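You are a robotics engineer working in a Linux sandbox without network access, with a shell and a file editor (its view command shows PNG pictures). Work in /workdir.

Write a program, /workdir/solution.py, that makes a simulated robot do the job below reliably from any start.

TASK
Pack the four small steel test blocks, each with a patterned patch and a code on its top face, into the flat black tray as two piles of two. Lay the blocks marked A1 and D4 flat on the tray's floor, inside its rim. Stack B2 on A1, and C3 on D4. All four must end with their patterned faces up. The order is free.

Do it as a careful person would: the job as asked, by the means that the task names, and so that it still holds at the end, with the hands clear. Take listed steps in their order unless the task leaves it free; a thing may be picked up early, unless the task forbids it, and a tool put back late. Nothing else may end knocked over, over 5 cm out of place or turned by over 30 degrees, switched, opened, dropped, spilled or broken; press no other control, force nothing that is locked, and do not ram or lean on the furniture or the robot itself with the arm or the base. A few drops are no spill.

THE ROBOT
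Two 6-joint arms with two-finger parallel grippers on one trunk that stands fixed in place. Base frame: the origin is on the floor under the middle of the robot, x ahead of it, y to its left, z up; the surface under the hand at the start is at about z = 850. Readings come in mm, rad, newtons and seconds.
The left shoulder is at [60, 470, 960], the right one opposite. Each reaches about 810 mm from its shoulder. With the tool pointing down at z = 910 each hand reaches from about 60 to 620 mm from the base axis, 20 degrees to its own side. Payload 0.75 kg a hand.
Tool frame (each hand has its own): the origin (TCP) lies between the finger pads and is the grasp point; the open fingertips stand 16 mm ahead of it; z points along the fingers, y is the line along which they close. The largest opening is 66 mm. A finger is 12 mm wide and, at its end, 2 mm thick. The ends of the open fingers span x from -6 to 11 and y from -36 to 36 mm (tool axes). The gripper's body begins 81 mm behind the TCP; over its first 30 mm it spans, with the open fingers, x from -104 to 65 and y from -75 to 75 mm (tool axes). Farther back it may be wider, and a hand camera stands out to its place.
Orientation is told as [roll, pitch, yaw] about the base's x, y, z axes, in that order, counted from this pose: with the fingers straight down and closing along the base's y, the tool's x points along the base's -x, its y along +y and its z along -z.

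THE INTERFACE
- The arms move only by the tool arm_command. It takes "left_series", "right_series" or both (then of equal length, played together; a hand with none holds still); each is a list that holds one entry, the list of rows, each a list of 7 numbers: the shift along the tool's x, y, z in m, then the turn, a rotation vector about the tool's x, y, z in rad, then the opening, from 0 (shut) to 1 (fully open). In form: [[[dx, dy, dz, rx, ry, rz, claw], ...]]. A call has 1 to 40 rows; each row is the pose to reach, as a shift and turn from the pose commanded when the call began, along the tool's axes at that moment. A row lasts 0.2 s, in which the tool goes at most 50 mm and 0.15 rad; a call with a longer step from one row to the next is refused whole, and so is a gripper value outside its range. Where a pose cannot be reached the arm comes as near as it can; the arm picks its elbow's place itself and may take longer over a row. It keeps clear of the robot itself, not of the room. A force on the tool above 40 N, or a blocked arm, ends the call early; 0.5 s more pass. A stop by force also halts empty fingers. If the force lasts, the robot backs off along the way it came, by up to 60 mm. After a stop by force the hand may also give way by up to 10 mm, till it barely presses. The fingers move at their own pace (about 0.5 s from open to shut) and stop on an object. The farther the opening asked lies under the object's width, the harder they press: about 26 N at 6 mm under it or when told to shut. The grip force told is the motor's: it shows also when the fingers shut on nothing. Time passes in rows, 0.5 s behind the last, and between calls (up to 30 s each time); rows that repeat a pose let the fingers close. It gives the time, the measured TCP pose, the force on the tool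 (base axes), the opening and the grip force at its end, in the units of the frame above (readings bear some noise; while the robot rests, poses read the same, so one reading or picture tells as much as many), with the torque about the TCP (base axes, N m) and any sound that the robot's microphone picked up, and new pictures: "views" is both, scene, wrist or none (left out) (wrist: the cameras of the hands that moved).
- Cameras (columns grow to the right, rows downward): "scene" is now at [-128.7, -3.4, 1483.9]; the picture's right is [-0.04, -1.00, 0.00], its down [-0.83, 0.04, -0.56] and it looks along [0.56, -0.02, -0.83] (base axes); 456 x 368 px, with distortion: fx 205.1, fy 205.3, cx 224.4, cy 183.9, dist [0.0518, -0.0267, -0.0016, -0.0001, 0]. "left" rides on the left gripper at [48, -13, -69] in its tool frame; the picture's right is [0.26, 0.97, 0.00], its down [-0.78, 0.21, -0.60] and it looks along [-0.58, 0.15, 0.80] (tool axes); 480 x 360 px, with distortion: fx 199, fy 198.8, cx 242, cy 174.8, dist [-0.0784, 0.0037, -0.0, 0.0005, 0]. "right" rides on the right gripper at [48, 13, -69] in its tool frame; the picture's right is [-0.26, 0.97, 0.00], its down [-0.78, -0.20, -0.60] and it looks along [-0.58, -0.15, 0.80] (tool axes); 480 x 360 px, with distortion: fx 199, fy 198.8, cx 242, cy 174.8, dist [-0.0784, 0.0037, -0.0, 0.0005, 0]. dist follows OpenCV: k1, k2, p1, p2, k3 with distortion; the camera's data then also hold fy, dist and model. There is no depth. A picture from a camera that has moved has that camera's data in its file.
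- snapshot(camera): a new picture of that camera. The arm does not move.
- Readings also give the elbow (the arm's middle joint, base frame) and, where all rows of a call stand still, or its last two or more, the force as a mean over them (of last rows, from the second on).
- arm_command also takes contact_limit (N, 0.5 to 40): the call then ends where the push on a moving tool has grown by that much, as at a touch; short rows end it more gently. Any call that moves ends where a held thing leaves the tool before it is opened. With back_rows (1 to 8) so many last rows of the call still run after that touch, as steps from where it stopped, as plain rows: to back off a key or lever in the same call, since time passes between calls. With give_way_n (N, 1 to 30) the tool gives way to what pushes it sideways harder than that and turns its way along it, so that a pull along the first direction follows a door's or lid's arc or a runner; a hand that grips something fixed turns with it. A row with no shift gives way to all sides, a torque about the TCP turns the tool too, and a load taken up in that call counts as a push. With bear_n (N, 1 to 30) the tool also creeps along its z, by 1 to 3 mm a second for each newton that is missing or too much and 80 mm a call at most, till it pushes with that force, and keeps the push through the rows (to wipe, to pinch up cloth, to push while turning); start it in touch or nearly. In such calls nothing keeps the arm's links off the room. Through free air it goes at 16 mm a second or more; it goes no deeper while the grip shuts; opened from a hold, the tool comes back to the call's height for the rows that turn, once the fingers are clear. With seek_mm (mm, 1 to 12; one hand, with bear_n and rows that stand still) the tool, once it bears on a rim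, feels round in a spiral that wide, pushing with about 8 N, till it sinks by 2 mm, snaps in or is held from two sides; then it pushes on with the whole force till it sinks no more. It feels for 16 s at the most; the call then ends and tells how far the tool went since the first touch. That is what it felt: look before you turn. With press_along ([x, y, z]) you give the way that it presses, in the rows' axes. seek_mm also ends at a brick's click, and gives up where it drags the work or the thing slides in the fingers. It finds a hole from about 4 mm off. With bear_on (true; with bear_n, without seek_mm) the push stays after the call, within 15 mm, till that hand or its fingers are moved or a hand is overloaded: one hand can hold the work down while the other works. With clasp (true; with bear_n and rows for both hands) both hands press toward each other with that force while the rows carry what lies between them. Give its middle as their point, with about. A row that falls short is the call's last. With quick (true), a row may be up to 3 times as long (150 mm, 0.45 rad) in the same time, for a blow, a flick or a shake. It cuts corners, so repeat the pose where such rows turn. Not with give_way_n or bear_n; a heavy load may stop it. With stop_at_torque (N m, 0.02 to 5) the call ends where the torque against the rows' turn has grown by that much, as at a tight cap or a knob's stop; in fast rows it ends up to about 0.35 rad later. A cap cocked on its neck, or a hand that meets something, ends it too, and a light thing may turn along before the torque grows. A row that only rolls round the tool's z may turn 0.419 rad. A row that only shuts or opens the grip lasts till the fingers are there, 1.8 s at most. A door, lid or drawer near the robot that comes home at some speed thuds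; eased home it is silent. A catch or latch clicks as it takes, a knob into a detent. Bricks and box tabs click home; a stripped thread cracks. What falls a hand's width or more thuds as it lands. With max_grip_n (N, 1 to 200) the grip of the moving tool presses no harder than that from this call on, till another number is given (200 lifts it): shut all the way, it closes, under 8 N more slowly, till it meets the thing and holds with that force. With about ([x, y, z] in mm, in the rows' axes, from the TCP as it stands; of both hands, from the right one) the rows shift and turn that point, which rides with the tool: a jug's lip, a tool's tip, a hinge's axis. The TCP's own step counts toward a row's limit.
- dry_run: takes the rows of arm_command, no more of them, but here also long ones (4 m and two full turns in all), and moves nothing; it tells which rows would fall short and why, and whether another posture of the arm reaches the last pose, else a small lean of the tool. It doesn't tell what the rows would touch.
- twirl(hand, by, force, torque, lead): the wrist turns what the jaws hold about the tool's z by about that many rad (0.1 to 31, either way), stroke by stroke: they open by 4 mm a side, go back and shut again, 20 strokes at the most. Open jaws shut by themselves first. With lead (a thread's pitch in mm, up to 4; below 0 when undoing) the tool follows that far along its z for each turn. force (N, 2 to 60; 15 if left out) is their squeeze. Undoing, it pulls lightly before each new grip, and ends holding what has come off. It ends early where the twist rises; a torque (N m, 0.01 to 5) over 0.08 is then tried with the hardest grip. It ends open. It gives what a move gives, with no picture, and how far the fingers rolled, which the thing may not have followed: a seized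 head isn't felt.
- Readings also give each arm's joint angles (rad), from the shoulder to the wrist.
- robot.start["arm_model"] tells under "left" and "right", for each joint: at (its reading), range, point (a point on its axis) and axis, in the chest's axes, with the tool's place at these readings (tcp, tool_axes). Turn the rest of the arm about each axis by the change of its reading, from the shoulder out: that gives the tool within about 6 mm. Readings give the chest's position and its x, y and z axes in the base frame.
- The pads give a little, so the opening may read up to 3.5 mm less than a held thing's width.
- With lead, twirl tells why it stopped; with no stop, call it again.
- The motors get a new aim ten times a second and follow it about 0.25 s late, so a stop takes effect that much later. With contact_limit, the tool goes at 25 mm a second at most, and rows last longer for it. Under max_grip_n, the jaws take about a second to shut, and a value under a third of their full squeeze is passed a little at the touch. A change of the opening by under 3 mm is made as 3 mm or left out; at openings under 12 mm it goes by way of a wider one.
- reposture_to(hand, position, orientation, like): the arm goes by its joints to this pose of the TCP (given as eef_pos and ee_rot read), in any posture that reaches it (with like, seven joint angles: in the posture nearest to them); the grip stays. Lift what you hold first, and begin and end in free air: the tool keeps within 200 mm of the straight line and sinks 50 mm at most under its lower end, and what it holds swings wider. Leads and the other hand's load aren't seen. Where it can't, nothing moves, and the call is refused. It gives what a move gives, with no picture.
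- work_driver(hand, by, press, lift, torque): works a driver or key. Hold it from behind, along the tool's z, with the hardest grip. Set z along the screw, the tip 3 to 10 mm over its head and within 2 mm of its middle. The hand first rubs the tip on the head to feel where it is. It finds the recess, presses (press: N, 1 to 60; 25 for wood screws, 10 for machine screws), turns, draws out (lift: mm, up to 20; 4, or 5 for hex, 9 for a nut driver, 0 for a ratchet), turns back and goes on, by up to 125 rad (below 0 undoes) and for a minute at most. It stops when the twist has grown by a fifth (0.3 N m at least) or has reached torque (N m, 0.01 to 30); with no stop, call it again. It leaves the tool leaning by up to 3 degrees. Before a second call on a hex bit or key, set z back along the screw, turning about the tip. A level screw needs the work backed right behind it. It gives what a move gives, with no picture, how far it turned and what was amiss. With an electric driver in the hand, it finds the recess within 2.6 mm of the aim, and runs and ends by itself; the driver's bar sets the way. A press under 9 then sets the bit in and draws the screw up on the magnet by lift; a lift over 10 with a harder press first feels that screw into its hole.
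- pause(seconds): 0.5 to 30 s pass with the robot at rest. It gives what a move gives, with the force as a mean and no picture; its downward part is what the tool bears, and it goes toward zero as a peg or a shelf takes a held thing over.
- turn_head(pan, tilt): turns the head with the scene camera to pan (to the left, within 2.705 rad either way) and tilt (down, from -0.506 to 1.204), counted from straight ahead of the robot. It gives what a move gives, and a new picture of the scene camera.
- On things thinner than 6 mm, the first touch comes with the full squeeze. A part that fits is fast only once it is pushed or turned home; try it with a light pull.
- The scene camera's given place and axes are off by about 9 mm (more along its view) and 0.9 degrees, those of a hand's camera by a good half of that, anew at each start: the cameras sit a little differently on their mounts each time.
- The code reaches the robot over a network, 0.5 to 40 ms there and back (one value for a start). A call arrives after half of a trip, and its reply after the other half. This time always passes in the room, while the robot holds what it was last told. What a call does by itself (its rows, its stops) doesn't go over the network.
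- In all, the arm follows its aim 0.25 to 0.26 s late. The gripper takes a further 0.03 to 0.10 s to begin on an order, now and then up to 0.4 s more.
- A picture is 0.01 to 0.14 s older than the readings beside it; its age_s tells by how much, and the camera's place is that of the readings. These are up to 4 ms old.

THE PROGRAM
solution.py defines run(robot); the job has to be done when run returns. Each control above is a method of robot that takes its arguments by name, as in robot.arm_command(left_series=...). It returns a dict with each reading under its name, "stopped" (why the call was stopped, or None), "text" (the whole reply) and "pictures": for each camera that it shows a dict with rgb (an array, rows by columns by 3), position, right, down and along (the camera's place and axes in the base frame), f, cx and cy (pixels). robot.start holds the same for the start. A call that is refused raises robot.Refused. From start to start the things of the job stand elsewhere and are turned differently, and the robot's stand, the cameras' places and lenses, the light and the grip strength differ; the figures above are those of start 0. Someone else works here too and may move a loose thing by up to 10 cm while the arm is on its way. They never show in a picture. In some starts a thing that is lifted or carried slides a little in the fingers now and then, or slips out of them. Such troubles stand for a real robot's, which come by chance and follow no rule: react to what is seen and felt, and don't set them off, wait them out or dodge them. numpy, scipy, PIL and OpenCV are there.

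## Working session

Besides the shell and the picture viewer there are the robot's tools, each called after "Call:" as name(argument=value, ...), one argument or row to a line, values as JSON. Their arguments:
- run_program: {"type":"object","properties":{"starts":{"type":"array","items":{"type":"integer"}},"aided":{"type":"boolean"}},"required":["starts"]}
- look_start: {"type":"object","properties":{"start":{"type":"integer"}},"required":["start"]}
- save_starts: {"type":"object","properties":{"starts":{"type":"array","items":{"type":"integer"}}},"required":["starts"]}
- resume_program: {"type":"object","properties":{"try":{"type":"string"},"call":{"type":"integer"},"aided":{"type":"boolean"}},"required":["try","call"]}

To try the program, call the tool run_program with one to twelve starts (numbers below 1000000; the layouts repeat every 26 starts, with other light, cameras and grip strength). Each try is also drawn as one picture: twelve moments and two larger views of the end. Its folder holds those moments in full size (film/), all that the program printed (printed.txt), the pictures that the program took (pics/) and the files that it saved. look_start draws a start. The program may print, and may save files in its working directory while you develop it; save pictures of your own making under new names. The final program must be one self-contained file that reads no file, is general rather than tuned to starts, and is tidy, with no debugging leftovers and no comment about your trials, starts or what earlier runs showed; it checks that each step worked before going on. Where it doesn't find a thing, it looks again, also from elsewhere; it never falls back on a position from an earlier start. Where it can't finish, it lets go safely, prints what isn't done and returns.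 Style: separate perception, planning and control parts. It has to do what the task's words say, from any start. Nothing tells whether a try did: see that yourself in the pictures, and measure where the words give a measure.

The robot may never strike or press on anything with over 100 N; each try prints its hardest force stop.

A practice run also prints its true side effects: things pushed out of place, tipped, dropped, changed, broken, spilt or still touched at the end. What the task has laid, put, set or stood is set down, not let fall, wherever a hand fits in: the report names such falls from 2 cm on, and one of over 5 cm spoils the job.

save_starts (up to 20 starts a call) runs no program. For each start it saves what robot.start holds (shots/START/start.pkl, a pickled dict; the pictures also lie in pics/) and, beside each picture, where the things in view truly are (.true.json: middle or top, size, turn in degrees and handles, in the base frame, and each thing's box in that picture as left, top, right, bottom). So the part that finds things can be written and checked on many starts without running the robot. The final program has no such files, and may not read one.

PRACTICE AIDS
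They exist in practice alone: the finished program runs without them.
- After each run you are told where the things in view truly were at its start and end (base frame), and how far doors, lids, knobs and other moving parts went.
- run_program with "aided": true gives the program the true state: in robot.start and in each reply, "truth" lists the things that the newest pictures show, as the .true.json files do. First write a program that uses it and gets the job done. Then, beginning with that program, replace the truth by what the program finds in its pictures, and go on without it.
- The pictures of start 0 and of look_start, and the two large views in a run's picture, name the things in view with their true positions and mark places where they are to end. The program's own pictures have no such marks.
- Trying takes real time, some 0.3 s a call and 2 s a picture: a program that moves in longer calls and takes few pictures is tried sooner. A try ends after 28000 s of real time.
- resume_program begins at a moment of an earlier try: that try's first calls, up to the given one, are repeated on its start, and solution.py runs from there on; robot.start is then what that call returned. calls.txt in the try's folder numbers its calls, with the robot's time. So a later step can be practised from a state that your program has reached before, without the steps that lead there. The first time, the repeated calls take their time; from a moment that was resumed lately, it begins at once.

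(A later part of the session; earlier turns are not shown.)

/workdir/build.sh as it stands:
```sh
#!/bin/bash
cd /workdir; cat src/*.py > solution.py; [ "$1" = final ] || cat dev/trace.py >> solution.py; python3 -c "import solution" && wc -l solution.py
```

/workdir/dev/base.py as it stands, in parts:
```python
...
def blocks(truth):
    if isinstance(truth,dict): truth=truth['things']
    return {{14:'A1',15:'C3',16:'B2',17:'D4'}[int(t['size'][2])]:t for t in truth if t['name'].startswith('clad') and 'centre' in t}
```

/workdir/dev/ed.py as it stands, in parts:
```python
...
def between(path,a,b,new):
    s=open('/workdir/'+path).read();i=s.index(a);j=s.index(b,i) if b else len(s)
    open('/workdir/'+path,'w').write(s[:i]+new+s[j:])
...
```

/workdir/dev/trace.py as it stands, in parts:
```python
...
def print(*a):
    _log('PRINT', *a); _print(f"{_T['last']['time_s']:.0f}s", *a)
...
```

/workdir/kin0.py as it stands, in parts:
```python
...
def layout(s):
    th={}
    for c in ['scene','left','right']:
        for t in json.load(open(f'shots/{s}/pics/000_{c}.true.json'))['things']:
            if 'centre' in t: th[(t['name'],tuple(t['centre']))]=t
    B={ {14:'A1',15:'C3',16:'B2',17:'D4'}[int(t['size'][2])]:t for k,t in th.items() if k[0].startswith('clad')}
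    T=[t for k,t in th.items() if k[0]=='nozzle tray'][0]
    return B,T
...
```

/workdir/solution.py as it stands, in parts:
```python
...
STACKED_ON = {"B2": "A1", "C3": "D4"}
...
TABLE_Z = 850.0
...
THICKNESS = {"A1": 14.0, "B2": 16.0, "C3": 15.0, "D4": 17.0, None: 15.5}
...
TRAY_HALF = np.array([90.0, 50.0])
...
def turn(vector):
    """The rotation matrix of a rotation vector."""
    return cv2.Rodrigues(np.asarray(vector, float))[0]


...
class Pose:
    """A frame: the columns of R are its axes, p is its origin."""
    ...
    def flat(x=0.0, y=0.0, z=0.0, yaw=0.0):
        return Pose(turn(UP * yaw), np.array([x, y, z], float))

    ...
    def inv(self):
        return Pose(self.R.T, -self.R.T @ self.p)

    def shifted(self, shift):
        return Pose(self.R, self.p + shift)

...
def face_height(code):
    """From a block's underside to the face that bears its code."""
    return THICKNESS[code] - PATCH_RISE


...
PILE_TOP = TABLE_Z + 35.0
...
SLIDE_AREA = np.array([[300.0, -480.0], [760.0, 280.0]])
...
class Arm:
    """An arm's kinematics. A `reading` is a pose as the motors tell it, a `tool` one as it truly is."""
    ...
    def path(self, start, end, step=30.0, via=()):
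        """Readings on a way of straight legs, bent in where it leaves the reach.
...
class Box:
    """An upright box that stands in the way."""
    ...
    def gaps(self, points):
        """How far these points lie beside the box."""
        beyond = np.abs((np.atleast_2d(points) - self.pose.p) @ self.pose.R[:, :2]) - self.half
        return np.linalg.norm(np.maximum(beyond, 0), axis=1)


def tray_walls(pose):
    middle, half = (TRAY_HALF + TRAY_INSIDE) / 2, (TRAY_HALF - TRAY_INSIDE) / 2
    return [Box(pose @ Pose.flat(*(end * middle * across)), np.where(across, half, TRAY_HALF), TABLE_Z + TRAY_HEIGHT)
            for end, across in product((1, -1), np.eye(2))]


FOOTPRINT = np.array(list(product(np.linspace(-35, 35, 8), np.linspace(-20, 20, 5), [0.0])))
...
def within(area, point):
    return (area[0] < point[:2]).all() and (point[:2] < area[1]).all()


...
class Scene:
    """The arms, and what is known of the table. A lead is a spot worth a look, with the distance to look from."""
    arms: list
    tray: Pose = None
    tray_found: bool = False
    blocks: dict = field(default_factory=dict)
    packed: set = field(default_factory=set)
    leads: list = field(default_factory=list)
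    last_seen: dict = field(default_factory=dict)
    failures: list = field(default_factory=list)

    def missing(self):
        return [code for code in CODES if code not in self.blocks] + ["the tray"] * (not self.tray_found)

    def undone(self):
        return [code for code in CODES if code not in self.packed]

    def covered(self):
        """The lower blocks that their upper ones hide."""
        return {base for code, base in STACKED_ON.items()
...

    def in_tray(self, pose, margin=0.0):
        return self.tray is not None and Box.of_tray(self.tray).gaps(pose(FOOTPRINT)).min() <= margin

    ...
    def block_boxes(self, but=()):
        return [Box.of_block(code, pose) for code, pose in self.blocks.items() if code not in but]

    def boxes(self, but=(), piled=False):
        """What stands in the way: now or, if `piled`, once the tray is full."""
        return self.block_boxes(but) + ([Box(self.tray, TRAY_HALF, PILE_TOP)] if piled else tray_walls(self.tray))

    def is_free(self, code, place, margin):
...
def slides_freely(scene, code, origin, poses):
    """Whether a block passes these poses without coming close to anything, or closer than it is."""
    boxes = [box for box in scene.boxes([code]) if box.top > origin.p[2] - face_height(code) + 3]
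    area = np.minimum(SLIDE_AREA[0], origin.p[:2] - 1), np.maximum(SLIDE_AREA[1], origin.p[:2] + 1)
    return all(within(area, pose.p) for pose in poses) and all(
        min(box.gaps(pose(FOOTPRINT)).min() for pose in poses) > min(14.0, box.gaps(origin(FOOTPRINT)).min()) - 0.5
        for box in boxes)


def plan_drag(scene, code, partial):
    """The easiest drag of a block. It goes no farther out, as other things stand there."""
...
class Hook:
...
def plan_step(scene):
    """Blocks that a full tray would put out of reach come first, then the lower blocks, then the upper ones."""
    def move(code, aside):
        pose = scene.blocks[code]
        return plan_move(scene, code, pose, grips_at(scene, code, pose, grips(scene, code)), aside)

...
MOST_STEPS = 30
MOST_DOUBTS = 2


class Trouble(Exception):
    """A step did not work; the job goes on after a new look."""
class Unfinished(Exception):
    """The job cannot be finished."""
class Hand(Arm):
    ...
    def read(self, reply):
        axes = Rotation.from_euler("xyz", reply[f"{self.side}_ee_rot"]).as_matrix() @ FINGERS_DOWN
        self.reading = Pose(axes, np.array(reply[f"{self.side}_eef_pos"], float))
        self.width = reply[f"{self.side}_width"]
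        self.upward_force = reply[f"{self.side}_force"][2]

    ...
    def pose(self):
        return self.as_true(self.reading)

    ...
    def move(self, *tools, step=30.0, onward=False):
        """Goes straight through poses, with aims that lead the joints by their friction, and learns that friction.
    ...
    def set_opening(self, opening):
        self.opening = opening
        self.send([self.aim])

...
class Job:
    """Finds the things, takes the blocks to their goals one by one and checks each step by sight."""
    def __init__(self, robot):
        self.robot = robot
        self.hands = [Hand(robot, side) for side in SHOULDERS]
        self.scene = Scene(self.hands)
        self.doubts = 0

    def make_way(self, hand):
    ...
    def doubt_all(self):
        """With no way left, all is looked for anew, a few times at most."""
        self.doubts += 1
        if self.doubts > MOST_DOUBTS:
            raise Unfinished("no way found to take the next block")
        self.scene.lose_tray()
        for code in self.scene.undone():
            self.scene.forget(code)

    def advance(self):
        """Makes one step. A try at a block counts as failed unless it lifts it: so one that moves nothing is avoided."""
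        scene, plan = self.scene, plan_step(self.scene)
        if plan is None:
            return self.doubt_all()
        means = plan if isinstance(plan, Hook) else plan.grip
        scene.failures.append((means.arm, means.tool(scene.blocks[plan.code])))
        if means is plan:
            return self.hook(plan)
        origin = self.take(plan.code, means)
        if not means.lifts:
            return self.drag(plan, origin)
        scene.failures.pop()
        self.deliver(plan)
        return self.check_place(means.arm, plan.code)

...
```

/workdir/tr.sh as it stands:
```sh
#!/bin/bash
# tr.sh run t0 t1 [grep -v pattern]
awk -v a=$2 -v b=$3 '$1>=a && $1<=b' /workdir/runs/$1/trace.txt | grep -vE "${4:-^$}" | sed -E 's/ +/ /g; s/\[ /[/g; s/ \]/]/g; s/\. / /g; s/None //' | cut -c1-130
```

```bash
cd /workdir; pkill -f fuzz.py; cp solution.py /tmp/before.py; python3 - <<'E'
import sys;sys.path.insert(0,'dev'); from ed import *
ed(N,'''        """How far these points lie beside the box."""
        beyond = np.abs((np.atleast_2d(points) - self.pose.p) @ self.pose.R[:, :2]) - self.half
        return np.linalg.norm(np.maximum(beyond, 0), axis=1)
''','''        """How far these points lie beside the box; below 0 for those within."""
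        beyond = np.abs((np.atleast_2d(points) - self.pose.p) @ self.pose.R[:, :2]) - self.half
        return np.linalg.norm(np.maximum(beyond, 0), axis=1) + np.minimum(beyond.max(axis=1), 0)
''',
'''    """The arms, and what is known of the table. A lead is a spot worth a look, with the distance to look from."""
''','''    """The arms, and what is known of the table.

    A lead is a spot worth a look, with the distance to look from. `leeway` is how much of the usual room is waived.
    """
''',
'''    failures: list = field(default_factory=list)
''','''    failures: list = field(default_factory=list)
    leeway: float = 0.0
''',
'''        return self.block_boxes(but) + ([Box(self.tray, TRAY_HALF, PILE_TOP)] if piled else tray_walls(self.tray))
''','''        boxes = self.block_boxes(but) + ([Box(self.tray, TRAY_HALF, PILE_TOP)] if piled else tray_walls(self.tray))
        return [Box(box.pose, box.half - self.leeway, box.top - self.leeway) for box in boxes]
''',
'''    """Whether a block passes these poses without coming close to anything, or closer than it is."""''',
'''    """Whether a block passes these poses without coming close to anything, or much closer than it is."""''',
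'''> min(14.0, box.gaps(origin(FOOTPRINT)).min()) - 0.5
        for box in boxes)''','''> min(13.5, box.gaps(origin(FOOTPRINT)).min() - 0.5 - scene.leeway)
        for box in boxes)''')
ed(C,'''        """With no way left, all is looked for anew, a few times at most."""
        self.doubts += 1
        if self.doubts > MOST_DOUBTS:
            raise Unfinished("no way found to take the next block")
''','''        """With no way left, all is looked for anew and less room is asked for, a few times at most."""
        self.scene.leeway += LEEWAY_STEP
        if self.scene.leeway > MOST_LEEWAY:
            raise Unfinished("no way found to take the next block")
''','MOST_DOUBTS = 2\n','LEEWAY_STEP = 2.0\nMOST_LEEWAY = 6.0\n','        self.doubts = 0\n','',
'''        scene.failures.pop()
''','''        scene.failures.pop()
        scene.leeway = 0.0
''')
E
./build.sh final; cat > dev/t61.py <<'E'
"""can the planner take an upper block that has landed round the tray's end?"""
import sys;sys.path.insert(0,'/workdir')
from solution import *
from kin0 import layout
def rest(code,x,y,yaw,base_top):
    # block across the tray, resting on a profile along the tray's x
    def ground(u): return np.where(u>90,0,np.where(u>85,14,np.where((u>20)&(u<60),base_top,3)))
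    best=None;s=np.linspace(-20,20,81);T=THICKNESS[code]
    for a in np.radians(np.arange(-40,40.1,.5)):
        z=(ground(x+s*np.cos(a))-s*np.sin(a)).max()
        if best is None or z+T/2*np.cos(a)<best[0]-1e-6: best=(z+T/2*np.cos(a),z,a)
    _,z,a=best
    R=turn([0,-a,0]);return Pose(R,np.array([x,y,z]))@Pose.flat(z=face_height(code),yaw=yaw)
res=[]
for n in range(int(sys.argv[1]),int(sys.argv[2])):
    r=np.random.default_rng(n);B,T=layout(n%26)
    sc=Scene([Arm('left'),Arm('right')],Pose.flat(*T['centre'][:2],TABLE_Z,np.radians(T['yaw'])+np.pi*r.integers(2)),True)
    for c,e in(('D4',1),('A1',-1)): sc.blocks[c]=sc.tray@Pose.flat(40*e,0,3+face_height(c),np.pi/2);sc.packed.add(c)
    sc.blocks['B2']=sc.blocks['A1']@Pose.flat(z=16);sc.packed.add('B2')
    x=r.uniform(55,122);yaw=np.pi/2+r.normal(0,.05 if x>108 else .12);sc.blocks['C3']=sc.tray@rest('C3',x,r.uniform(-15,15),yaw,20)
    out=None
    for sc.leeway in(0,2,4,6):
        p=plan_step(sc)
        if p: out=(sc.leeway,type(p).__name__,getattr(getattr(p,'grip',0),'lifts',''));break
    print(n,f'x {x:.0f} tilt {np.degrees(sc.blocks["C3"].tilt):.0f}',out,flush=True)
E
export OMP_NUM_THREADS=1 OPENBLAS_NUM_THREADS=1; (timeout 550 python3 dev/t61.py 0 52 > /tmp/f0.txt 2>&1 &); timeout 550 python3 dev/t61.py 52 104 > /tmp/f1.txt 2>&1; sleep 10; cat /tmp/f0.txt /tmp/f1.txt | wc -l;  cat /tmp/f0.txt /tmp/f1.txt | grep -c "(0, "; cat /tmp/f0.txt /tmp/f1.txt | grep -v "(0, " | sort -k3 -n | cut -c1-100
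```

```text
1745 solution.py
104
59
43 x 58 tilt 34 (2, 'Move', True)
83 x 58 tilt 36 (2, 'Move', True)
31 x 60 tilt 40 (4, 'Move', True)
46 x 60 tilt 40 (4, 'Move', True)
79 x 60 tilt 40 (4, 'Move', True)
92 x 60 tilt 40 (4, 'Move', True)
67 x 64 tilt 40 (4, 'Move', True)
75 x 65 tilt 39 (2, 'Move', True)
17 x 66 tilt 38 (2, 'Move', True)
73 x 75 tilt 40 None
27 x 76 tilt 37 None
51 x 76 tilt 39 None
6 x 78 tilt 26 None
101 x 79 tilt 24 None
14 x 79 tilt 24 None
24 x 82 tilt 28 None
36 x 82 tilt 27 None
16 x 84 tilt 30 None
30 x 84 tilt 31 None
42 x 84 tilt 32 None
97 x 84 tilt 30 None
20 x 86 tilt 35 None
35 x 86 tilt 34 None
57 x 86 tilt 37 None
85 x 87 tilt 36 None
54 x 90 tilt 40 None
64 x 90 tilt 40 None
71 x 90 tilt 40 None
77 x 92 tilt 39 None
33 x 93 tilt 36 None
61 x 107 tilt 22 (4, 'Hook', '')
89 x 107 tilt 21 None
59 x 110 tilt 0 (2, 'Move', True)
50 x 111 tilt 0 (2, 'Move', True)
13 x 112 tilt 0 (2, 'Move', True)
68 x 112 tilt 0 (2, 'Move', True)
98 x 112 tilt 0 (2, 'Move', True)
34 x 113 tilt 0 (4, 'Move', True)
55 x 113 tilt 0 (2, 'Hook', '')
58 x 114 tilt 0 (2, 'Hook', '')
7 x 115 tilt 0 (2, 'Hook', '')
84 x 115 tilt 0 (2, 'Hook', '')
78 x 116 tilt 0 (2, 'Hook', '')
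91 x 116 tilt 0 (2, 'Hook', '')
19 x 117 tilt 0 (2, 'Hook', '')
```

```bash
cd /workdir; cat > dev/force_slip.py <<'E'

_dropped = set()
_sg = Job.sight_goal
def _forced(self, code, grip, view):
    r = _sg(self, code, grip, view)
    hand, tray = grip.arm, self.scene.tray
    if code in STACKED_ON and code not in _dropped:
        at = tray.inv()((hand.pose @ grip.held).p)
        if abs(at[0]) > 70:
            _dropped.add(code)
            want = np.sign(at[0]) * (88 + (hand.reading.p[0] * 1000 % 1) * 28)
            hand.move(hand.pose.shifted(tray.R[:, 0] * (want - at[0])))
            print(f'FORCED DROP {code} at {want:.0f}')
            hand.loaded = False; hand.set_opening(50.0)
            raise Trouble('forced slip')
    return r
Job.sight_goal = _forced
E
./build.sh && cat dev/force_slip.py >> solution.py && python3 -c "import solution"
```

```text
1834 solution.py
```

Call:
run_program(
  starts=[2,5,6,16,17,24],
  aided=true,
)

```text
start 2: the program ran to its end; ended at 453 s after 184 calls; force stops 0; side effects: none; picture: runs/034_start2/film.png
truly, at the start (base frame, mm): clad test coupon middle [389.0, 79.0, 857.0], turned -96.0 degrees; nozzle tray top [419.0, -108.0, 853.0], turned 18.0 degrees; clad test coupon middle [479.0, -289.0, 858.0], turned 115.0 degrees; clad test coupon middle [585.0, -84.0, 858.0], turned -16.0 degrees; clad test coupon middle [687.0, -152.0, 857.0], turned 9.0 degrees; nozzle tray middle [419.0, -108.0, 857.0], turned 20.0 degrees; black strap clamp middle [656.0, 110.0, 871.0], turned -86.0 degrees; dusting brush middle [728.0, 18.0, 858.0], turned 0.0 degrees; 22 mm spanner middle [735.0, 198.0, 856.0], turned 0.0 degrees
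truly, at the end (base frame, mm): clad test coupon middle [460.0, -98.0, 861.0], turned -70.0 degrees; nozzle tray top [419.0, -108.0, 853.0], turned 18.0 degrees; clad test coupon middle [381.0, -121.0, 862.0], turned -70.0 degrees; clad test coupon middle [460.0, -96.0, 876.0], turned 111.0 degrees; clad test coupon middle [382.0, -120.0, 878.0], turned 111.0 degrees; safety goggles middle [560.0, 520.0, 887.0], turned -80.0 degrees; wire brush middle [670.0, 450.0, 870.0], turned -87.0 degrees; nozzle tray middle [419.0, -108.0, 857.0], turned 20.0 degrees
128s D4 is not where it was seen
190s A1 lies otherwise than planned for
320s FORCED DROP C3 at -88
320s forced slip
370s a block slipped from the right hand
444s Done: B2 lies on A1 and C3 on D4, in the tray.

start 5: the program ran to its end; ended at 398 s after 157 calls; force stops 0; side effects: none; picture: runs/034_start5/film.png
truly, at the start (base frame, mm): clad test coupon middle [356.0, 130.0, 857.0], turned -174.0 degrees; nozzle tray top [336.0, -104.0, 853.0], turned 149.0 degrees; clad test coupon middle [350.0, -382.0, 858.0], turned 111.0 degrees; clad test coupon middle [526.0, 40.0, 858.0], turned 12.0 degrees; clad test coupon middle [588.0, -134.0, 857.0], turned 25.0 degrees; nozzle tray middle [336.0, -104.0, 857.0], turned 151.0 degrees; black strap clamp middle [656.0, 60.0, 871.0], turned -86.0 degrees
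truly, at the end (base frame, mm): clad test coupon middle [306.0, -88.0, 861.0], turned 62.0 degrees; nozzle tray top [337.0, -103.0, 853.0], turned 150.0 degrees; clad test coupon middle [375.0, -121.0, 862.0], turned -118.0 degrees; clad test coupon middle [272.0, -65.0, 868.0], turned -118.0 degrees; clad test coupon middle [374.0, -120.0, 878.0], turned 62.0 degrees; safety goggles middle [560.0, 470.0, 887.0], turned -80.0 degrees; nozzle tray middle [337.0, -103.0, 857.0], turned 152.0 degrees; wire brush middle [670.0, 400.0, 870.0], turned -87.0 degrees
truly, parts that move: gauge lifting lever turns from 0 (shut) to 60 (open) degrees: 60 at the start, 60 to 60 on the way, 60 at the end; degreaser bottle trigger turns from 0 (shut) to 20 (open) degrees: -0 at the start, -0 to -0 on the way, -0 at the end
142s A1 is not where it was seen
236s FORCED DROP C3 at -88
237s forced slip
298s FORCED DROP B2 at 88
300s forced slip
387s Not done: B2 not seen packed (no way found to take the next block).

start 6: the program ran to its end; ended at 316 s after 150 calls; force stops 0; side effects: none; picture: runs/034_start6/film.png
truly, at the start (base frame, mm): clad test coupon middle [283.0, 81.0, 857.0], turned -133.0 degrees; nozzle tray top [339.0, -132.0, 853.0], turned 75.0 degrees; clad test coupon middle [464.0, -173.0, 858.0], turned -74.0 degrees; clad test coupon middle [593.0, -91.0, 858.0], turned 23.0 degrees; clad test coupon middle [562.0, -330.0, 857.0], turned -177.0 degrees; nozzle tray middle [339.0, -132.0, 857.0], turned 77.0 degrees; black strap clamp middle [656.0, 110.0, 871.0], turned -86.0 degrees
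truly, at the end (base frame, mm): clad test coupon middle [348.0, -93.0, 861.0], turned 165.0 degrees; nozzle tray top [341.0, -127.0, 853.0], turned 74.0 degrees; clad test coupon middle [334.0, -166.0, 862.0], turned 168.0 degrees; clad test coupon middle [347.0, -95.0, 876.0], turned -16.0 degrees; clad test coupon middle [332.0, -165.0, 878.0], turned 168.0 degrees; safety goggles middle [560.0, 520.0, 887.0], turned -80.0 degrees; nozzle tray middle [341.0, -127.0, 857.0], turned 76.0 degrees; wire brush middle [670.0, 450.0, 870.0], turned -87.0 degrees
76s A1 lies otherwise than planned for
146s FORCED DROP C3 at -88
147s forced slip
185s FORCED DROP B2 at 88
186s forced slip
253s C3 lies otherwise than planned for
306s Done: B2 lies on A1 and C3 on D4, in the tray.

start 16: the program ran to its end; ended at 335 s after 143 calls; force stops 0; side effects: none; picture: runs/034_start16/film.png
truly, at the start (base frame, mm): clad test coupon middle [287.0, 74.0, 857.0], turned -77.0 degrees; nozzle tray top [380.0, -112.0, 853.0], turned 41.0 degrees; clad test coupon middle [473.0, -410.0, 858.0], turned 170.0 degrees; clad test coupon middle [597.0, -111.0, 858.0], turned 37.0 degrees; clad test coupon middle [573.0, -311.0, 857.0], turned 132.0 degrees; nozzle tray middle [380.0, -112.0, 857.0], turned 43.0 degrees; black strap clamp middle [656.0, 110.0, 871.0], turned -86.0 degrees
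truly, at the end (base frame, mm): clad test coupon middle [414.0, -85.0, 861.0], turned -47.0 degrees; nozzle tray top [381.0, -111.0, 853.0], turned 41.0 degrees; clad test coupon middle [348.0, -139.0, 862.0], turned -47.0 degrees; clad test coupon middle [418.0, -87.0, 876.0], turned 133.0 degrees; clad test coupon middle [350.0, -141.0, 878.0], turned -47.0 degrees; safety goggles middle [560.0, 520.0, 887.0], turned -80.0 degrees; nozzle tray middle [381.0, -111.0, 857.0], turned 43.0 degrees; wire brush middle [670.0, 450.0, 870.0], turned -87.0 degrees
39s D4 is not where it was seen
226s FORCED DROP C3 at -88
227s forced slip
328s Done: B2 lies on A1 and C3 on D4, in the tray.

start 17: the program ran to its end; ended at 496 s after 215 calls; force stops 0; side effects: none; picture: runs/034_start17/film.png
truly, at the start (base frame, mm): clad test coupon middle [427.0, 96.0, 857.0], turned -150.0 degrees; nozzle tray top [448.0, -79.0, 853.0], turned 131.0 degrees; clad test coupon middle [427.0, -242.0, 858.0], turned -142.0 degrees; clad test coupon middle [612.0, -52.0, 858.0], turned -15.0 degrees; clad test coupon middle [571.0, -316.0, 857.0], turned -4.0 degrees; safety goggles middle [560.0, 520.0, 887.0], turned -80.0 degrees; nozzle tray middle [448.0, -79.0, 857.0], turned 133.0 degrees; wire brush middle [670.0, 450.0, 870.0], turned -87.0 degrees; gauge lifting lever middle [758.0, 468.0, 1031.0], turned to 60.0 degrees (shut 0.0, open 60.0); gauge plunger middle [776.0, 510.0, 960.0], slid to 35.1 (shut 0.0, open 40.0)
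truly, at the end (base frame, mm): clad test coupon middle [424.0, -49.0, 861.0], turned 42.0 degrees; nozzle tray top [448.0, -79.0, 853.0], turned 131.0 degrees; clad test coupon middle [476.0, -109.0, 862.0], turned -137.0 degrees; clad test coupon middle [424.0, -50.0, 876.0], turned 42.0 degrees; clad test coupon middle [474.0, -106.0, 878.0], turned 43.0 degrees; safety goggles middle [560.0, 520.0, 887.0], turned -80.0 degrees; wire brush middle [670.0, 450.0, 870.0], turned -87.0 degrees
truly, parts that move: gauge lifting lever turns from 0 (shut) to 60 (open) degrees: 60 at the start, 60 to 60 on the way, 60 at the end; gauge plunger slides from 0 (shut) to 40 (open) mm: 35.1 at the start, 35.1 to 35.1 on the way, 35.1 at the end
284s FORCED DROP C3 at -116
285s forced slip
325s FORCED DROP B2 at 88
326s forced slip
485s Done: B2 lies on A1 and C3 on D4, in the tray.

start 24: the program ran to its end; ended at 383 s after 173 calls; force stops 0; side effects: none; picture: runs/034_start24/film.png
truly, at the start (base frame, mm): clad test coupon middle [306.0, 57.0, 857.0], turned -119.0 degrees; nozzle tray top [414.0, -116.0, 853.0], turned -107.0 degrees; clad test coupon middle [402.0, -332.0, 858.0], turned -145.0 degrees; clad test coupon middle [662.0, -94.0, 858.0], turned 17.0 degrees; clad test coupon middle [538.0, -239.0, 857.0], turned 13.0 degrees; nozzle tray middle [414.0, -116.0, 857.0], turned -105.0 degrees; black strap clamp middle [656.0, 110.0, 871.0], turned -86.0 degrees
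truly, at the end (base frame, mm): clad test coupon middle [428.0, -76.0, 861.0], turned 166.0 degrees; nozzle tray top [414.0, -117.0, 853.0], turned -106.0 degrees; clad test coupon middle [403.0, -161.0, 862.0], turned 165.0 degrees; clad test coupon middle [426.0, -75.0, 876.0], turned -15.0 degrees; clad test coupon middle [398.0, -159.0, 878.0], turned -15.0 degrees; safety goggles middle [560.0, 520.0, 887.0], turned -80.0 degrees; nozzle tray middle [414.0, -117.0, 857.0], turned -104.0 degrees; wire brush middle [670.0, 450.0, 870.0], turned -87.0 degrees
129s a block slipped from the right hand
254s FORCED DROP C3 at -88
255s forced slip
374s Done: B2 lies on A1 and C3 on D4, in the tray.
```

```bash
cd /workdir; for s in 2 5 6 16 17 24; do grep -A40 "forced slip" runs/034_start$s/trace.txt | grep -E "forced slip|block (B2|C3|None)" | grep -A1 "forced slip" | grep block | cut -c1-130 | sed "s/^/$s:/"; done; ./tr.sh 034_start5 298 400 "level|crept|move|look|tray|block C3" | cut -c1-150 | head -30
```

```text
2: 325.9     block C3 [ 317.1 -125.2  882.2] y-66.6 t7.4 view 1.00 agr 1.00 r ([335.0, -134.0, 871.0], 112.0, 0)
5: 258.1     block C3 [ 416.2 -142.   875.6] y-116.4 t1.3 view 1.00 agr 1.00 r ([419.0, -138.0, 871.0], 64.0, 0)
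5: 310.4     block C3 [ 419.4 -145.2  875.3] y-116.5 t0.9 view 1.00 agr 1.00 r ([419.0, -138.0, 871.0], 64.0, 0)
6: 152.5     block C3 [ 340.1 -216.6  874.6] y-15.0 t4.7 view 1.00 agr 1.00 r ([336.0, -217.0, 871.0], 165.0, 0)
6: 192.8     block B2 [358.9 -40.1 874.4] y163.6 t5.5 view 1.00 agr 1.00 r ([356.0, -39.0, 872.0], -15.0, 0)
16: 233.4     block C3 [ 299.1 -147.3  875.2] y129.2 t2.2 view 1.00 agr 1.00 r ([300.0, -152.0, 871.0], -47.0, 0)
17: 288.6     block C3 [ 533.5 -156.4  857.1] y-135.3 t0.5 view 1.00 agr 1.00 r ([535.0, -156.0, 857.0], 45.0, 0)
17: 330.3     block C3 [ 535.6 -161.5  859.6] y-135.3 t1.1 view 1.00 agr 1.00 r ([535.0, -156.0, 857.0], 45.0, 0)
24: 259.7     block C3 [ 412.9 -204.8  875.8] y168.5 t1.7 view 1.00 agr 1.00 r ([413.0, -206.0, 871.0], -15.0, 0)
 299.5 PRINT forced slip
 310.4 block D4 [372.1 -129.7 868.2] y61.3 t1.1 view 1.00 agr 1.00 r ([373.0, -123.0, 862.0], -119.0, 0)
 310.4 block A1 [304.2 -93.9 864.3] y-118.5 t2.2 view 1.00 agr 1.00 r ([305.0, -88.0, 861.0], 61.0, 0)
 310.4 block B2 [271.7 -71.1 873.7] y61.1 t18.4 view 1.00 agr 0.98 r ([272.0, -65.0, 868.0], -119.0, 21)
 310.4 TAKE C3 right lean 0 [419.8 -144.8 875.6] y-116.5 t0.7
 323.9 block A1 [303 -89.4 865.8] y-119.2 t0.8 view 1.00 agr 1.00 r ([305.0, -88.0, 861.0], 61.0, 0)
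 323.9 block D4 [371.2 -125.6 869.8] y60.6 t1.0 view 0.98 agr 1.00 r ([373.0, -123.0, 862.0], -119.0, 0)
 330.1 block D4 [372 -124 874.8] y60.3 t0.4 view 0.79 agr 1.00 ([373.0, -123.0, 862.0], -119.0, 0)
 340.0 taken [422.5 -134.7 894.7] 39.7 32.9 ([420.0, -138.0, 871.0], 64.0, 0)
 340.0 LINEUP C3 [354.7 -119.9 883.4] y-119.2 t0.0
 342.5 held [2.6 -0.2 6.] [-0.7 -0.2 -0.2]
 342.5 refit D4 [373.4 -122.6 874.6] y60.6 t0.3 view 0.60 agr 1.00 ([374.0, -122.0, 862.0], -119.0, 0)
 349.0 held [-0 0.1 -0.1] [0.7 0.2 0.4]
 349.0 refit D4 D4 [372.8 -122.3 868.5] y60.5 t0.8 view 0.77 agr 1.00 ([374.0, -122.0, 862.0], -119.0, 0)
 349.0 SET C3 final [373.2 -122.8 883.4] y-119.4 t0.0 tool [376 -117.6 896.3]
 358.2 letgo at [376.4 -116.4 895.5]
 362.8 block B2 [271.5 -68 873.8] y61.4 t11.6 view 0.96 agr 0.98 r ([272.0, -65.0, 868.0], -118.0, 20)
 362.8 PLACED C3 True off [-2.8 -0.8 -0.2] y0.6 t0.6 ([374.0, -120.0, 878.0], 62.0, 0)
 368.9 block B2 [273 -67.8 871.8] y61.3 t21.8 view 1.00 agr 1.00 r ([272.0, -65.0, 868.0], -118.0, 20)
 368.9 block A1 [305.9 -90.5 863.1] y-117.9 t3.1 view 1.00 agr 0.81 r ([306.0, -88.0, 861.0], 62.0, 0)
 377.9 block B2 [273.2 -68.2 872.2] y61.4 t21.7 view 1.00 agr 1.00 r ([272.0, -65.0, 868.0], -118.0, 20)
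 377.9 block A1 [306 -90.9 864.1] y-117.9 t2.7 view 1.00 agr 0.81 r ([306.0, -88.0, 861.0], 62.0, 0)
 387.0 block B2 [272.8 -68 873.2] y61.4 t22.2 view 1.00 agr 1.00 r ([272.0, -65.0, 868.0], -118.0, 20)
 387.0 block A1 [305.9 -90.5 863.3] y-118.0 t2.3 view 1.00 agr 0.81 r ([306.0, -88.0, 861.0], 62.0, 0)
 387.0 block [403.2 -99.7 860.6] y57.8 t14.5 view 0.81 agr 0.82 
 387.0 PRINT Not done: B2 not seen packed (no way found to take the next block).
```

```bash
cd /workdir; grep -n "in_tray(" src/*.py | cut -c1-150; python3 - <<'E'
import sys;sys.path.insert(0,'dev'); from ed import *
ed(N,'''    def in_tray(self, pose, margin=0.0):''','''    def in_tray(self, pose):''','.min() <= margin','.min() <= 0')
E
./build.sh final; cp -r src src_v7; awk 'length>125 {print FNR": "length}' solution.py; grep -n "#" solution.py | cut -c1-150; grep -nE "truth|pickle|open\(|imwrite|_log|FORCED|time\." solution.py; python3 - <<'E'
import ast,re,collections
src=open('/workdir/solution.py').read();t=ast.parse(src);names=set()
for n in ast.walk(t):
    if isinstance(n,(ast.FunctionDef,ast.ClassDef)): names.add(n.name)
    if isinstance(n,ast.Name) and isinstance(n.ctx,ast.Store): names.add(n.id)
    if isinstance(n,ast.Attribute) and isinstance(n.ctx,ast.Store): names.add(n.attr)
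    if isinstance(n,ast.alias): names.add(n.asname or n.name)
c=collections.Counter(re.findall(r'\w+',src));print('unused:',[n for n in names if c[n]<2])
for f in ast.walk(t):
    if isinstance(f,ast.FunctionDef):
        used={n.id for n in ast.walk(f) if isinstance(n,ast.Name) and isinstance(n.ctx,ast.Load)}
        un=[a.arg for a in f.args.args if a.arg not in used and a.arg!='self']+[n.id for n in ast.walk(f) if isinstance(n,ast.Name) and isinstance(n.ctx,ast.Store) and n.id not in used and n.id!='_']
        if un: print(f.name,un)
E
```

```text
src/20_planning.py:271:    def in_tray(self, pose, margin=0.0):
src/20_planning.py:317:        return pose.tilt < 0.13 and not self.in_tray(pose) and all(box.gaps(pose(FOOTPRINT)).min() > 0 for box in boxes)
src/20_planning.py:629:    stray = [code for code in undone if scene.in_tray(scene.blocks[code])]
1745 solution.py
1114: 130
19:# A block's frame lies in the middle of its top face, with x toward the code.
24:# The tray's frame lies on the table under its middle, with x along it.
29:# The end of a finger, in the tool frame.
35:# ---------------------------------------------------------------------------------- geometry
133:# -------------------------------------------------------------------------------- perception
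135:# From farther away a block's height and tilt are not seen well.
229:# Two convex parts of a finger as its camera sees them, with y counted outward from the pad.
432:# The strokes of the codes, in mm from the middle of the lettering.
608:# ---------------------------------------------------------------------------------- planning
613:# The wrist's share of the tool's error in pitch and in roll.
615:# From shoulder to wrist. In a straighter arm the joints' friction reads as a force near the stop limit.
618:# How far out the weight of the arm and a block may act for the shoulder to raise them.
635:# Where a block can lie in the tray, with a cost: across it by choice, else along it.
638:# The parts of the table that are searched, that a block may slide on, and that it may be carried over by choice.
1242:# ----------------------------------------------------------------------------------- control
1246:# The soft arm presses with a few newtons when it is sent this far into a block's top.
unused: ['__matmul__', '__call__']
```

```bash
cd /workdir; python3 - <<'E'
import sys;sys.path.insert(0,'dev'); from ed import *
between(N,'def slides_freely(','def plan_drag(','''def slides_freely(scene, code, origin, poses):
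    """Whether a block passes these poses without coming close to anything, or much closer than it is."""
    def gap(box, pose):
        return box.gaps(pose(FOOTPRINT)).min()

    boxes = [box for box in scene.boxes([code]) if box.top > origin.p[2] - face_height(code) + 3]
    area = np.minimum(SLIDE_AREA[0], origin.p[:2] - 1), np.maximum(SLIDE_AREA[1], origin.p[:2] + 1)
    return all(within(area, pose.p) for pose in poses) and all(
        min(gap(box, pose) for pose in poses) > min(13.5, gap(box, origin) - 0.5 - scene.leeway) for box in boxes)


''')
E
./build.sh final; rm -rf src_v7; cp -r src src_v7; cp solution.py solution_final_v7.py; awk 'length>125 {print FNR": "length}' solution.py; tail -12 solution.py; md5sum solution.py
```

```text
1747 solution.py
                print(trouble)


def run(robot):
    job = Job(robot)
    try:
        job.pack()
        print("Done: B2 lies on A1 and C3 on D4, in the tray.")
    except (Unfinished, robot.Refused) as reason:
        print(f"Not done: {', '.join(job.scene.undone())} not seen packed ({reason}).")
    finally:
        job.clear_hands()
cb27466b9164e8007691138b0cd37f17  solution.py
```

Call:
run_program(
  starts=[216,217,218,219,220,221,222,223,224,225,226,227],
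)

```text
start 216: the program ran to its end; ended at 311 s after 141 calls; force stops 0; side effects: none; picture: runs/035_start216/film.png
truly, at the start (base frame, mm): clad test coupon middle [401.0, 56.0, 857.0], turned 93.0 degrees; nozzle tray top [350.0, -178.0, 853.0], turned 73.0 degrees; clad test coupon middle [403.0, -400.0, 858.0], turned 131.0 degrees; clad test coupon middle [609.0, -145.0, 858.0], turned 163.0 degrees; clad test coupon middle [560.0, -420.0, 857.0], turned -88.0 degrees; nozzle tray middle [350.0, -178.0, 857.0], turned 75.0 degrees; black strap clamp middle [656.0, 60.0, 871.0], turned -86.0 degrees; dusting brush middle [728.0, -32.0, 858.0], turned 0.0 degrees; 22 mm spanner middle [735.0, 148.0, 856.0], turned 0.0 degrees
truly, at the end (base frame, mm): clad test coupon middle [361.0, -143.0, 861.0], turned -15.0 degrees; nozzle tray top [350.0, -178.0, 853.0], turned 73.0 degrees; clad test coupon middle [340.0, -220.0, 862.0], turned 165.0 degrees; clad test coupon middle [362.0, -143.0, 876.0], turned 166.0 degrees; clad test coupon middle [340.0, -217.0, 878.0], turned 166.0 degrees; safety goggles middle [560.0, 470.0, 887.0], turned -80.0 degrees; nozzle tray middle [350.0, -178.0, 857.0], turned 75.0 degrees; wire brush middle [670.0, 400.0, 870.0], turned -87.0 degrees
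D4 is not where it was seen
a block slipped from the right hand
Done: B2 lies on A1 and C3 on D4, in the tray.

start 217: the program ran to its end; ended at 402 s after 182 calls; force stops 0; side effects: none; picture: runs/035_start217/film.png
truly, at the start (base frame, mm): clad test coupon middle [303.0, 43.0, 857.0], turned -146.0 degrees; nozzle tray top [397.0, -97.0, 853.0], turned 15.0 degrees; clad test coupon middle [318.0, -240.0, 858.0], turned -84.0 degrees; clad test coupon middle [525.0, 40.0, 858.0], turned -70.0 degrees; clad test coupon middle [694.0, -225.0, 857.0], turned 177.0 degrees; nozzle tray middle [397.0, -97.0, 857.0], turned 17.0 degrees; black strap clamp middle [656.0, 110.0, 871.0], turned -86.0 degrees; dusting brush middle [728.0, 18.0, 858.0], turned 0.0 degrees; 22 mm spanner middle [735.0, 198.0, 856.0], turned 0.0 degrees
truly, at the end (base frame, mm): clad test coupon middle [436.0, -86.0, 861.0], turned -73.0 degrees; nozzle tray top [397.0, -97.0, 853.0], turned 15.0 degrees; clad test coupon middle [356.0, -105.0, 862.0], turned -73.0 degrees; clad test coupon middle [438.0, -87.0, 876.0], turned -73.0 degrees; clad test coupon middle [355.0, -107.0, 878.0], turned -73.0 degrees; safety goggles middle [560.0, 520.0, 887.0], turned -80.0 degrees; wire brush middle [670.0, 450.0, 870.0], turned -87.0 degrees; nozzle tray middle [397.0, -97.0, 857.0], turned 17.0 degrees
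a block slipped from the right hand
the fingers have no room beside C3
Done: B2 lies on A1 and C3 on D4, in the tray.

start 218: the program ran to its end; ended at 289 s after 139 calls; force stops 0; side effects: none; picture: runs/035_start218/film.png
truly, at the start (base frame, mm): clad test coupon middle [367.0, 102.0, 857.0], turned 47.0 degrees; nozzle tray top [318.0, -115.0, 853.0], turned 53.0 degrees; clad test coupon middle [361.0, -413.0, 858.0], turned -75.0 degrees; clad test coupon middle [559.0, -45.0, 858.0], turned 65.0 degrees; clad test coupon middle [614.0, -207.0, 857.0], turned 41.0 degrees; nozzle tray middle [318.0, -115.0, 857.0], turned 55.0 degrees; black strap clamp middle [656.0, 60.0, 871.0], turned -86.0 degrees; dusting brush middle [728.0, -32.0, 858.0], turned 0.0 degrees; 22 mm spanner middle [735.0, 148.0, 856.0], turned 0.0 degrees
truly, at the end (base frame, mm): clad test coupon middle [339.0, -83.0, 861.0], turned 145.0 degrees; nozzle tray top [317.0, -116.0, 853.0], turned 53.0 degrees; clad test coupon middle [295.0, -152.0, 862.0], turned -35.0 degrees; clad test coupon middle [338.0, -82.0, 876.0], turned 146.0 degrees; clad test coupon middle [296.0, -153.0, 878.0], turned 144.0 degrees; safety goggles middle [560.0, 470.0, 887.0], turned -80.0 degrees; nozzle tray middle [317.0, -116.0, 857.0], turned 55.0 degrees; wire brush middle [670.0, 400.0, 870.0], turned -87.0 degrees
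the goal of A1 is not free or beyond reach
Done: B2 lies on A1 and C3 on D4, in the tray.

start 219: the program ran to its end; ended at 303 s after 142 calls; force stops 0; side effects: none; picture: runs/035_start219/film.png
truly, at the start (base frame, mm): clad test coupon middle [390.0, 56.0, 857.0], turned 9.0 degrees; nozzle tray top [381.0, -153.0, 853.0], turned -155.0 degrees; clad test coupon middle [451.0, -368.0, 858.0], turned -46.0 degrees; clad test coupon middle [529.0, 85.0, 858.0], turned 93.0 degrees; clad test coupon middle [592.0, -188.0, 857.0], turned 102.0 degrees; nozzle tray middle [381.0, -153.0, 857.0], turned -153.0 degrees; black strap clamp middle [656.0, 110.0, 871.0], turned -86.0 degrees; dusting brush middle [728.0, 18.0, 858.0], turned 0.0 degrees
truly, at the end (base frame, mm): clad test coupon middle [416.0, -137.0, 861.0], turned 116.0 degrees; nozzle tray top [377.0, -155.0, 853.0], turned -155.0 degrees; clad test coupon middle [344.0, -173.0, 862.0], turned 117.0 degrees; clad test coupon middle [415.0, -138.0, 876.0], turned 116.0 degrees; clad test coupon middle [345.0, -172.0, 878.0], turned 117.0 degrees; safety goggles middle [560.0, 520.0, 887.0], turned -80.0 degrees; nozzle tray middle [377.0, -155.0, 857.0], turned -153.0 degrees; wire brush middle [670.0, 450.0, 870.0], turned -87.0 degrees
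Done: B2 lies on A1 and C3 on D4, in the tray.

start 220: the program ran to its end; ended at 302 s after 140 calls; force stops 0; side effects: none; picture: runs/035_start220/film.png
truly, at the start (base frame, mm): clad test coupon middle [406.0, 63.0, 857.0], turned 67.0 degrees; nozzle tray top [410.0, -118.0, 853.0], turned 40.0 degrees; clad test coupon middle [320.0, -318.0, 858.0], turned 75.0 degrees; clad test coupon middle [583.0, -88.0, 858.0], turned 118.0 degrees; clad test coupon middle [590.0, -286.0, 857.0], turned -162.0 degrees; safety goggles middle [560.0, 520.0, 887.0], turned -80.0 degrees; nozzle tray middle [410.0, -118.0, 857.0], turned 42.0 degrees; wire brush middle [670.0, 450.0, 870.0], turned -87.0 degrees; gauge lifting lever middle [758.0, 468.0, 1031.0], turned to 60.0 degrees (shut 0.0, open 60.0); gauge plunger middle [776.0, 510.0, 960.0], slid to 35.1 (shut 0.0, open 40.0); thickness gauge middle [800.0, 510.0, 960.0], turned -90.0 degrees
truly, at the end (base frame, mm): clad test coupon middle [442.0, -89.0, 861.0], turned 131.0 degrees; nozzle tray top [410.0, -118.0, 853.0], turned 39.0 degrees; clad test coupon middle [380.0, -143.0, 862.0], turned 132.0 degrees; clad test coupon middle [444.0, -93.0, 876.0], turned -49.0 degrees; clad test coupon middle [382.0, -148.0, 878.0], turned -48.0 degrees; safety goggles middle [560.0, 520.0, 887.0], turned -80.0 degrees; wire brush middle [670.0, 450.0, 870.0], turned -87.0 degrees; nozzle tray middle [410.0, -118.0, 857.0], turned 41.0 degrees
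truly, parts that move: gauge lifting lever turns from 0 (shut) to 60 (open) degrees: 60 at the start, 60 to 60 on the way, 60 at the end; gauge plunger slides from 0 (shut) to 40 (open) mm: 35.1 at the start, 35.1 to 35.1 on the way, 35.1 at the end
D4 is not where it was seen
Done: B2 lies on A1 and C3 on D4, in the tray.

start 221: the program ran to its end; ended at 293 s after 130 calls; force stops 0; side effects: none; picture: runs/035_start221/film.png
truly, at the start (base frame, mm): clad test coupon middle [357.0, 78.0, 857.0], turned 146.0 degrees; nozzle tray top [334.0, -117.0, 853.0], turned 63.0 degrees; clad test coupon middle [315.0, -314.0, 858.0], turned 174.0 degrees; clad test coupon middle [563.0, -30.0, 858.0], turned -170.0 degrees; clad test coupon middle [663.0, -163.0, 857.0], turned 31.0 degrees; nozzle tray middle [334.0, -117.0, 857.0], turned 65.0 degrees; black strap clamp middle [656.0, 110.0, 871.0], turned -86.0 degrees; dusting brush middle [728.0, 18.0, 858.0], turned 0.0 degrees
truly, at the end (base frame, mm): clad test coupon middle [351.0, -81.0, 861.0], turned 154.0 degrees; nozzle tray top [334.0, -117.0, 853.0], turned 63.0 degrees; clad test coupon middle [319.0, -154.0, 862.0], turned 155.0 degrees; clad test coupon middle [352.0, -82.0, 876.0], turned 155.0 degrees; clad test coupon middle [319.0, -152.0, 878.0], turned -25.0 degrees; safety goggles middle [560.0, 520.0, 887.0], turned -80.0 degrees; nozzle tray middle [334.0, -117.0, 857.0], turned 65.0 degrees; wire brush middle [670.0, 450.0, 870.0], turned -87.0 degrees
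A1 lies otherwise than planned for
Done: B2 lies on A1 and C3 on D4, in the tray.

start 222: the program ran to its end; ended at 374 s after 182 calls; force stops 0; side effects: none; picture: runs/035_start222/film.png
truly, at the start (base frame, mm): clad test coupon middle [390.0, 189.0, 857.0], turned 58.0 degrees; nozzle tray top [390.0, -96.0, 853.0], turned -32.0 degrees; clad test coupon middle [368.0, -297.0, 858.0], turned 36.0 degrees; clad test coupon middle [499.0, 63.0, 858.0], turned -41.0 degrees; clad test coupon middle [616.0, -264.0, 857.0], turned 27.0 degrees; nozzle tray middle [390.0, -96.0, 857.0], turned -30.0 degrees; black strap clamp middle [656.0, 160.0, 871.0], turned -86.0 degrees; dusting brush middle [728.0, 68.0, 858.0], turned 0.0 degrees
truly, at the end (base frame, mm): clad test coupon middle [359.0, -75.0, 861.0], turned 60.0 degrees; nozzle tray top [390.0, -96.0, 853.0], turned -32.0 degrees; clad test coupon middle [426.0, -117.0, 862.0], turned 60.0 degrees; clad test coupon middle [357.0, -78.0, 876.0], turned -120.0 degrees; clad test coupon middle [427.0, -113.0, 878.0], turned 61.0 degrees; safety goggles middle [560.0, 570.0, 887.0], turned -80.0 degrees; wire brush middle [670.0, 500.0, 870.0], turned -87.0 degrees; nozzle tray middle [390.0, -96.0, 857.0], turned -30.0 degrees
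D4 is not where it was seen
Done: B2 lies on A1 and C3 on D4, in the tray.

start 223: the program ran to its end; ended at 302 s after 148 calls; force stops 0; side effects: none; picture: runs/035_start223/film.png
truly, at the start (base frame, mm): clad test coupon middle [468.0, 143.0, 857.0], turned 4.0 degrees; nozzle tray top [461.0, -149.0, 853.0], turned 54.0 degrees; clad test coupon middle [447.0, -330.0, 858.0], turned -31.0 degrees; clad test coupon middle [618.0, -161.0, 858.0], turned -26.0 degrees; clad test coupon middle [575.0, -414.0, 857.0], turned -65.0 degrees; nozzle tray middle [461.0, -149.0, 857.0], turned 56.0 degrees
truly, at the end (base frame, mm): clad test coupon middle [483.0, -115.0, 861.0], turned 146.0 degrees; nozzle tray top [461.0, -149.0, 853.0], turned 54.0 degrees; clad test coupon middle [442.0, -182.0, 862.0], turned -34.0 degrees; clad test coupon middle [482.0, -113.0, 876.0], turned -33.0 degrees; clad test coupon middle [443.0, -181.0, 878.0], turned -34.0 degrees; safety goggles middle [610.0, 470.0, 887.0], turned -80.0 degrees; nozzle tray middle [461.0, -149.0, 857.0], turned 56.0 degrees
truly, parts that move: gauge lifting lever turns from 0 (shut) to 60 (open) degrees: 60 at the start, 60 to 60 on the way, 60 at the end
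Done: B2 lies on A1 and C3 on D4, in the tray.

start 224: the program ran to its end; ended at 219 s after 109 calls; force stops 0; side effects: none; picture: runs/035_start224/film.png
truly, at the start (base frame, mm): clad test coupon middle [287.0, 74.0, 857.0], turned -77.0 degrees; nozzle tray top [380.0, -112.0, 853.0], turned 41.0 degrees; clad test coupon middle [473.0, -410.0, 858.0], turned 170.0 degrees; clad test coupon middle [597.0, -111.0, 858.0], turned 37.0 degrees; clad test coupon middle [573.0, -311.0, 857.0], turned 132.0 degrees; nozzle tray middle [380.0, -112.0, 857.0], turned 43.0 degrees; black strap clamp middle [656.0, 110.0, 871.0], turned -86.0 degrees; dusting brush middle [728.0, 18.0, 858.0], turned 0.0 degrees
truly, at the end (base frame, mm): clad test coupon middle [411.0, -84.0, 861.0], turned -47.0 degrees; nozzle tray top [380.0, -112.0, 853.0], turned 41.0 degrees; clad test coupon middle [352.0, -140.0, 862.0], turned -47.0 degrees; clad test coupon middle [415.0, -87.0, 876.0], turned 132.0 degrees; clad test coupon middle [353.0, -142.0, 878.0], turned -47.0 degrees; safety goggles middle [560.0, 520.0, 887.0], turned -80.0 degrees; nozzle tray middle [380.0, -112.0, 857.0], turned 43.0 degrees; wire brush middle [670.0, 450.0, 870.0], turned -87.0 degrees
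D4 lies otherwise than planned for
Done: B2 lies on A1 and C3 on D4, in the tray.

start 225: the program ran to its end; ended at 291 s after 141 calls; force stops 0; side effects: none; picture: runs/035_start225/film.png
truly, at the start (base frame, mm): clad test coupon middle [427.0, 96.0, 857.0], turned -150.0 degrees; nozzle tray top [448.0, -79.0, 853.0], turned 131.0 degrees; clad test coupon middle [427.0, -242.0, 858.0], turned -142.0 degrees; clad test coupon middle [612.0, -52.0, 858.0], turned -15.0 degrees; clad test coupon middle [571.0, -316.0, 857.0], turned -4.0 degrees; nozzle tray middle [448.0, -79.0, 857.0], turned 133.0 degrees; black strap clamp middle [656.0, 110.0, 871.0], turned -86.0 degrees; dusting brush middle [728.0, 18.0, 858.0], turned 0.0 degrees; 22 mm spanner middle [735.0, 198.0, 856.0], turned 0.0 degrees
truly, at the end (base frame, mm): clad test coupon middle [422.0, -51.0, 861.0], turned 43.0 degrees; nozzle tray top [448.0, -79.0, 853.0], turned 131.0 degrees; clad test coupon middle [475.0, -108.0, 862.0], turned -137.0 degrees; clad test coupon middle [424.0, -51.0, 876.0], turned 43.0 degrees; clad test coupon middle [475.0, -106.0, 878.0], turned 44.0 degrees; safety goggles middle [560.0, 520.0, 887.0], turned -80.0 degrees; wire brush middle [670.0, 450.0, 870.0], turned -87.0 degrees
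Done: B2 lies on A1 and C3 on D4, in the tray.

start 226: the program ran to its end; ended at 458 s after 206 calls; force stops 0; side effects: none; picture: runs/035_start226/film.png
truly, at the start (base frame, mm): clad test coupon middle [383.0, 142.0, 857.0], turned 140.0 degrees; nozzle tray top [413.0, 10.0, 853.0], turned 7.0 degrees; clad test coupon middle [328.0, -135.0, 858.0], turned 132.0 degrees; clad test coupon middle [490.0, 150.0, 858.0], turned 171.0 degrees; clad test coupon middle [593.0, -37.0, 857.0], turned -80.0 degrees; nozzle tray middle [413.0, 10.0, 857.0], turned 9.0 degrees; black strap clamp middle [656.0, 160.0, 871.0], turned -86.0 degrees; dusting brush middle [728.0, 68.0, 858.0], turned 0.0 degrees
truly, at the end (base frame, mm): clad test coupon middle [375.0, 0.0, 861.0], turned 99.0 degrees; nozzle tray top [413.0, 9.0, 853.0], turned 7.0 degrees; clad test coupon middle [455.0, 16.0, 862.0], turned 99.0 degrees; clad test coupon middle [376.0, 0.0, 876.0], turned 99.0 degrees; clad test coupon middle [458.0, 15.0, 878.0], turned 98.0 degrees; safety goggles middle [560.0, 570.0, 887.0], turned -80.0 degrees; wire brush middle [670.0, 500.0, 870.0], turned -87.0 degrees
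a block slipped from the left hand
a block slipped from the right hand
the goal of C3 is not free or beyond reach
B2 lies otherwise than planned for
Done: B2 lies on A1 and C3 on D4, in the tray.

start 227: the program ran to its end; ended at 319 s after 141 calls; force stops 0; side effects: none; picture: runs/035_start227/film.png
truly, at the start (base frame, mm): clad test coupon middle [419.0, 39.0, 857.0], turned -168.0 degrees; nozzle tray top [404.0, -188.0, 853.0], turned 29.0 degrees; clad test coupon middle [462.0, -343.0, 858.0], turned -152.0 degrees; clad test coupon middle [594.0, -59.0, 858.0], turned -152.0 degrees; clad test coupon middle [723.0, -214.0, 857.0], turned -139.0 degrees; nozzle tray middle [404.0, -188.0, 857.0], turned 31.0 degrees; black strap clamp middle [706.0, 60.0, 871.0], turned -86.0 degrees
truly, at the end (base frame, mm): clad test coupon middle [440.0, -168.0, 861.0], turned -60.0 degrees; nozzle tray top [404.0, -188.0, 853.0], turned 29.0 degrees; clad test coupon middle [370.0, -210.0, 862.0], turned -60.0 degrees; clad test coupon middle [443.0, -175.0, 876.0], turned -60.0 degrees; clad test coupon middle [368.0, -208.0, 878.0], turned -60.0 degrees; safety goggles middle [610.0, 470.0, 887.0], turned -80.0 degrees; nozzle tray middle [404.0, -188.0, 857.0], turned 31.0 degrees
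B2 lies otherwise than planned for
Done: B2 lies on A1 and C3 on D4, in the tray.
```

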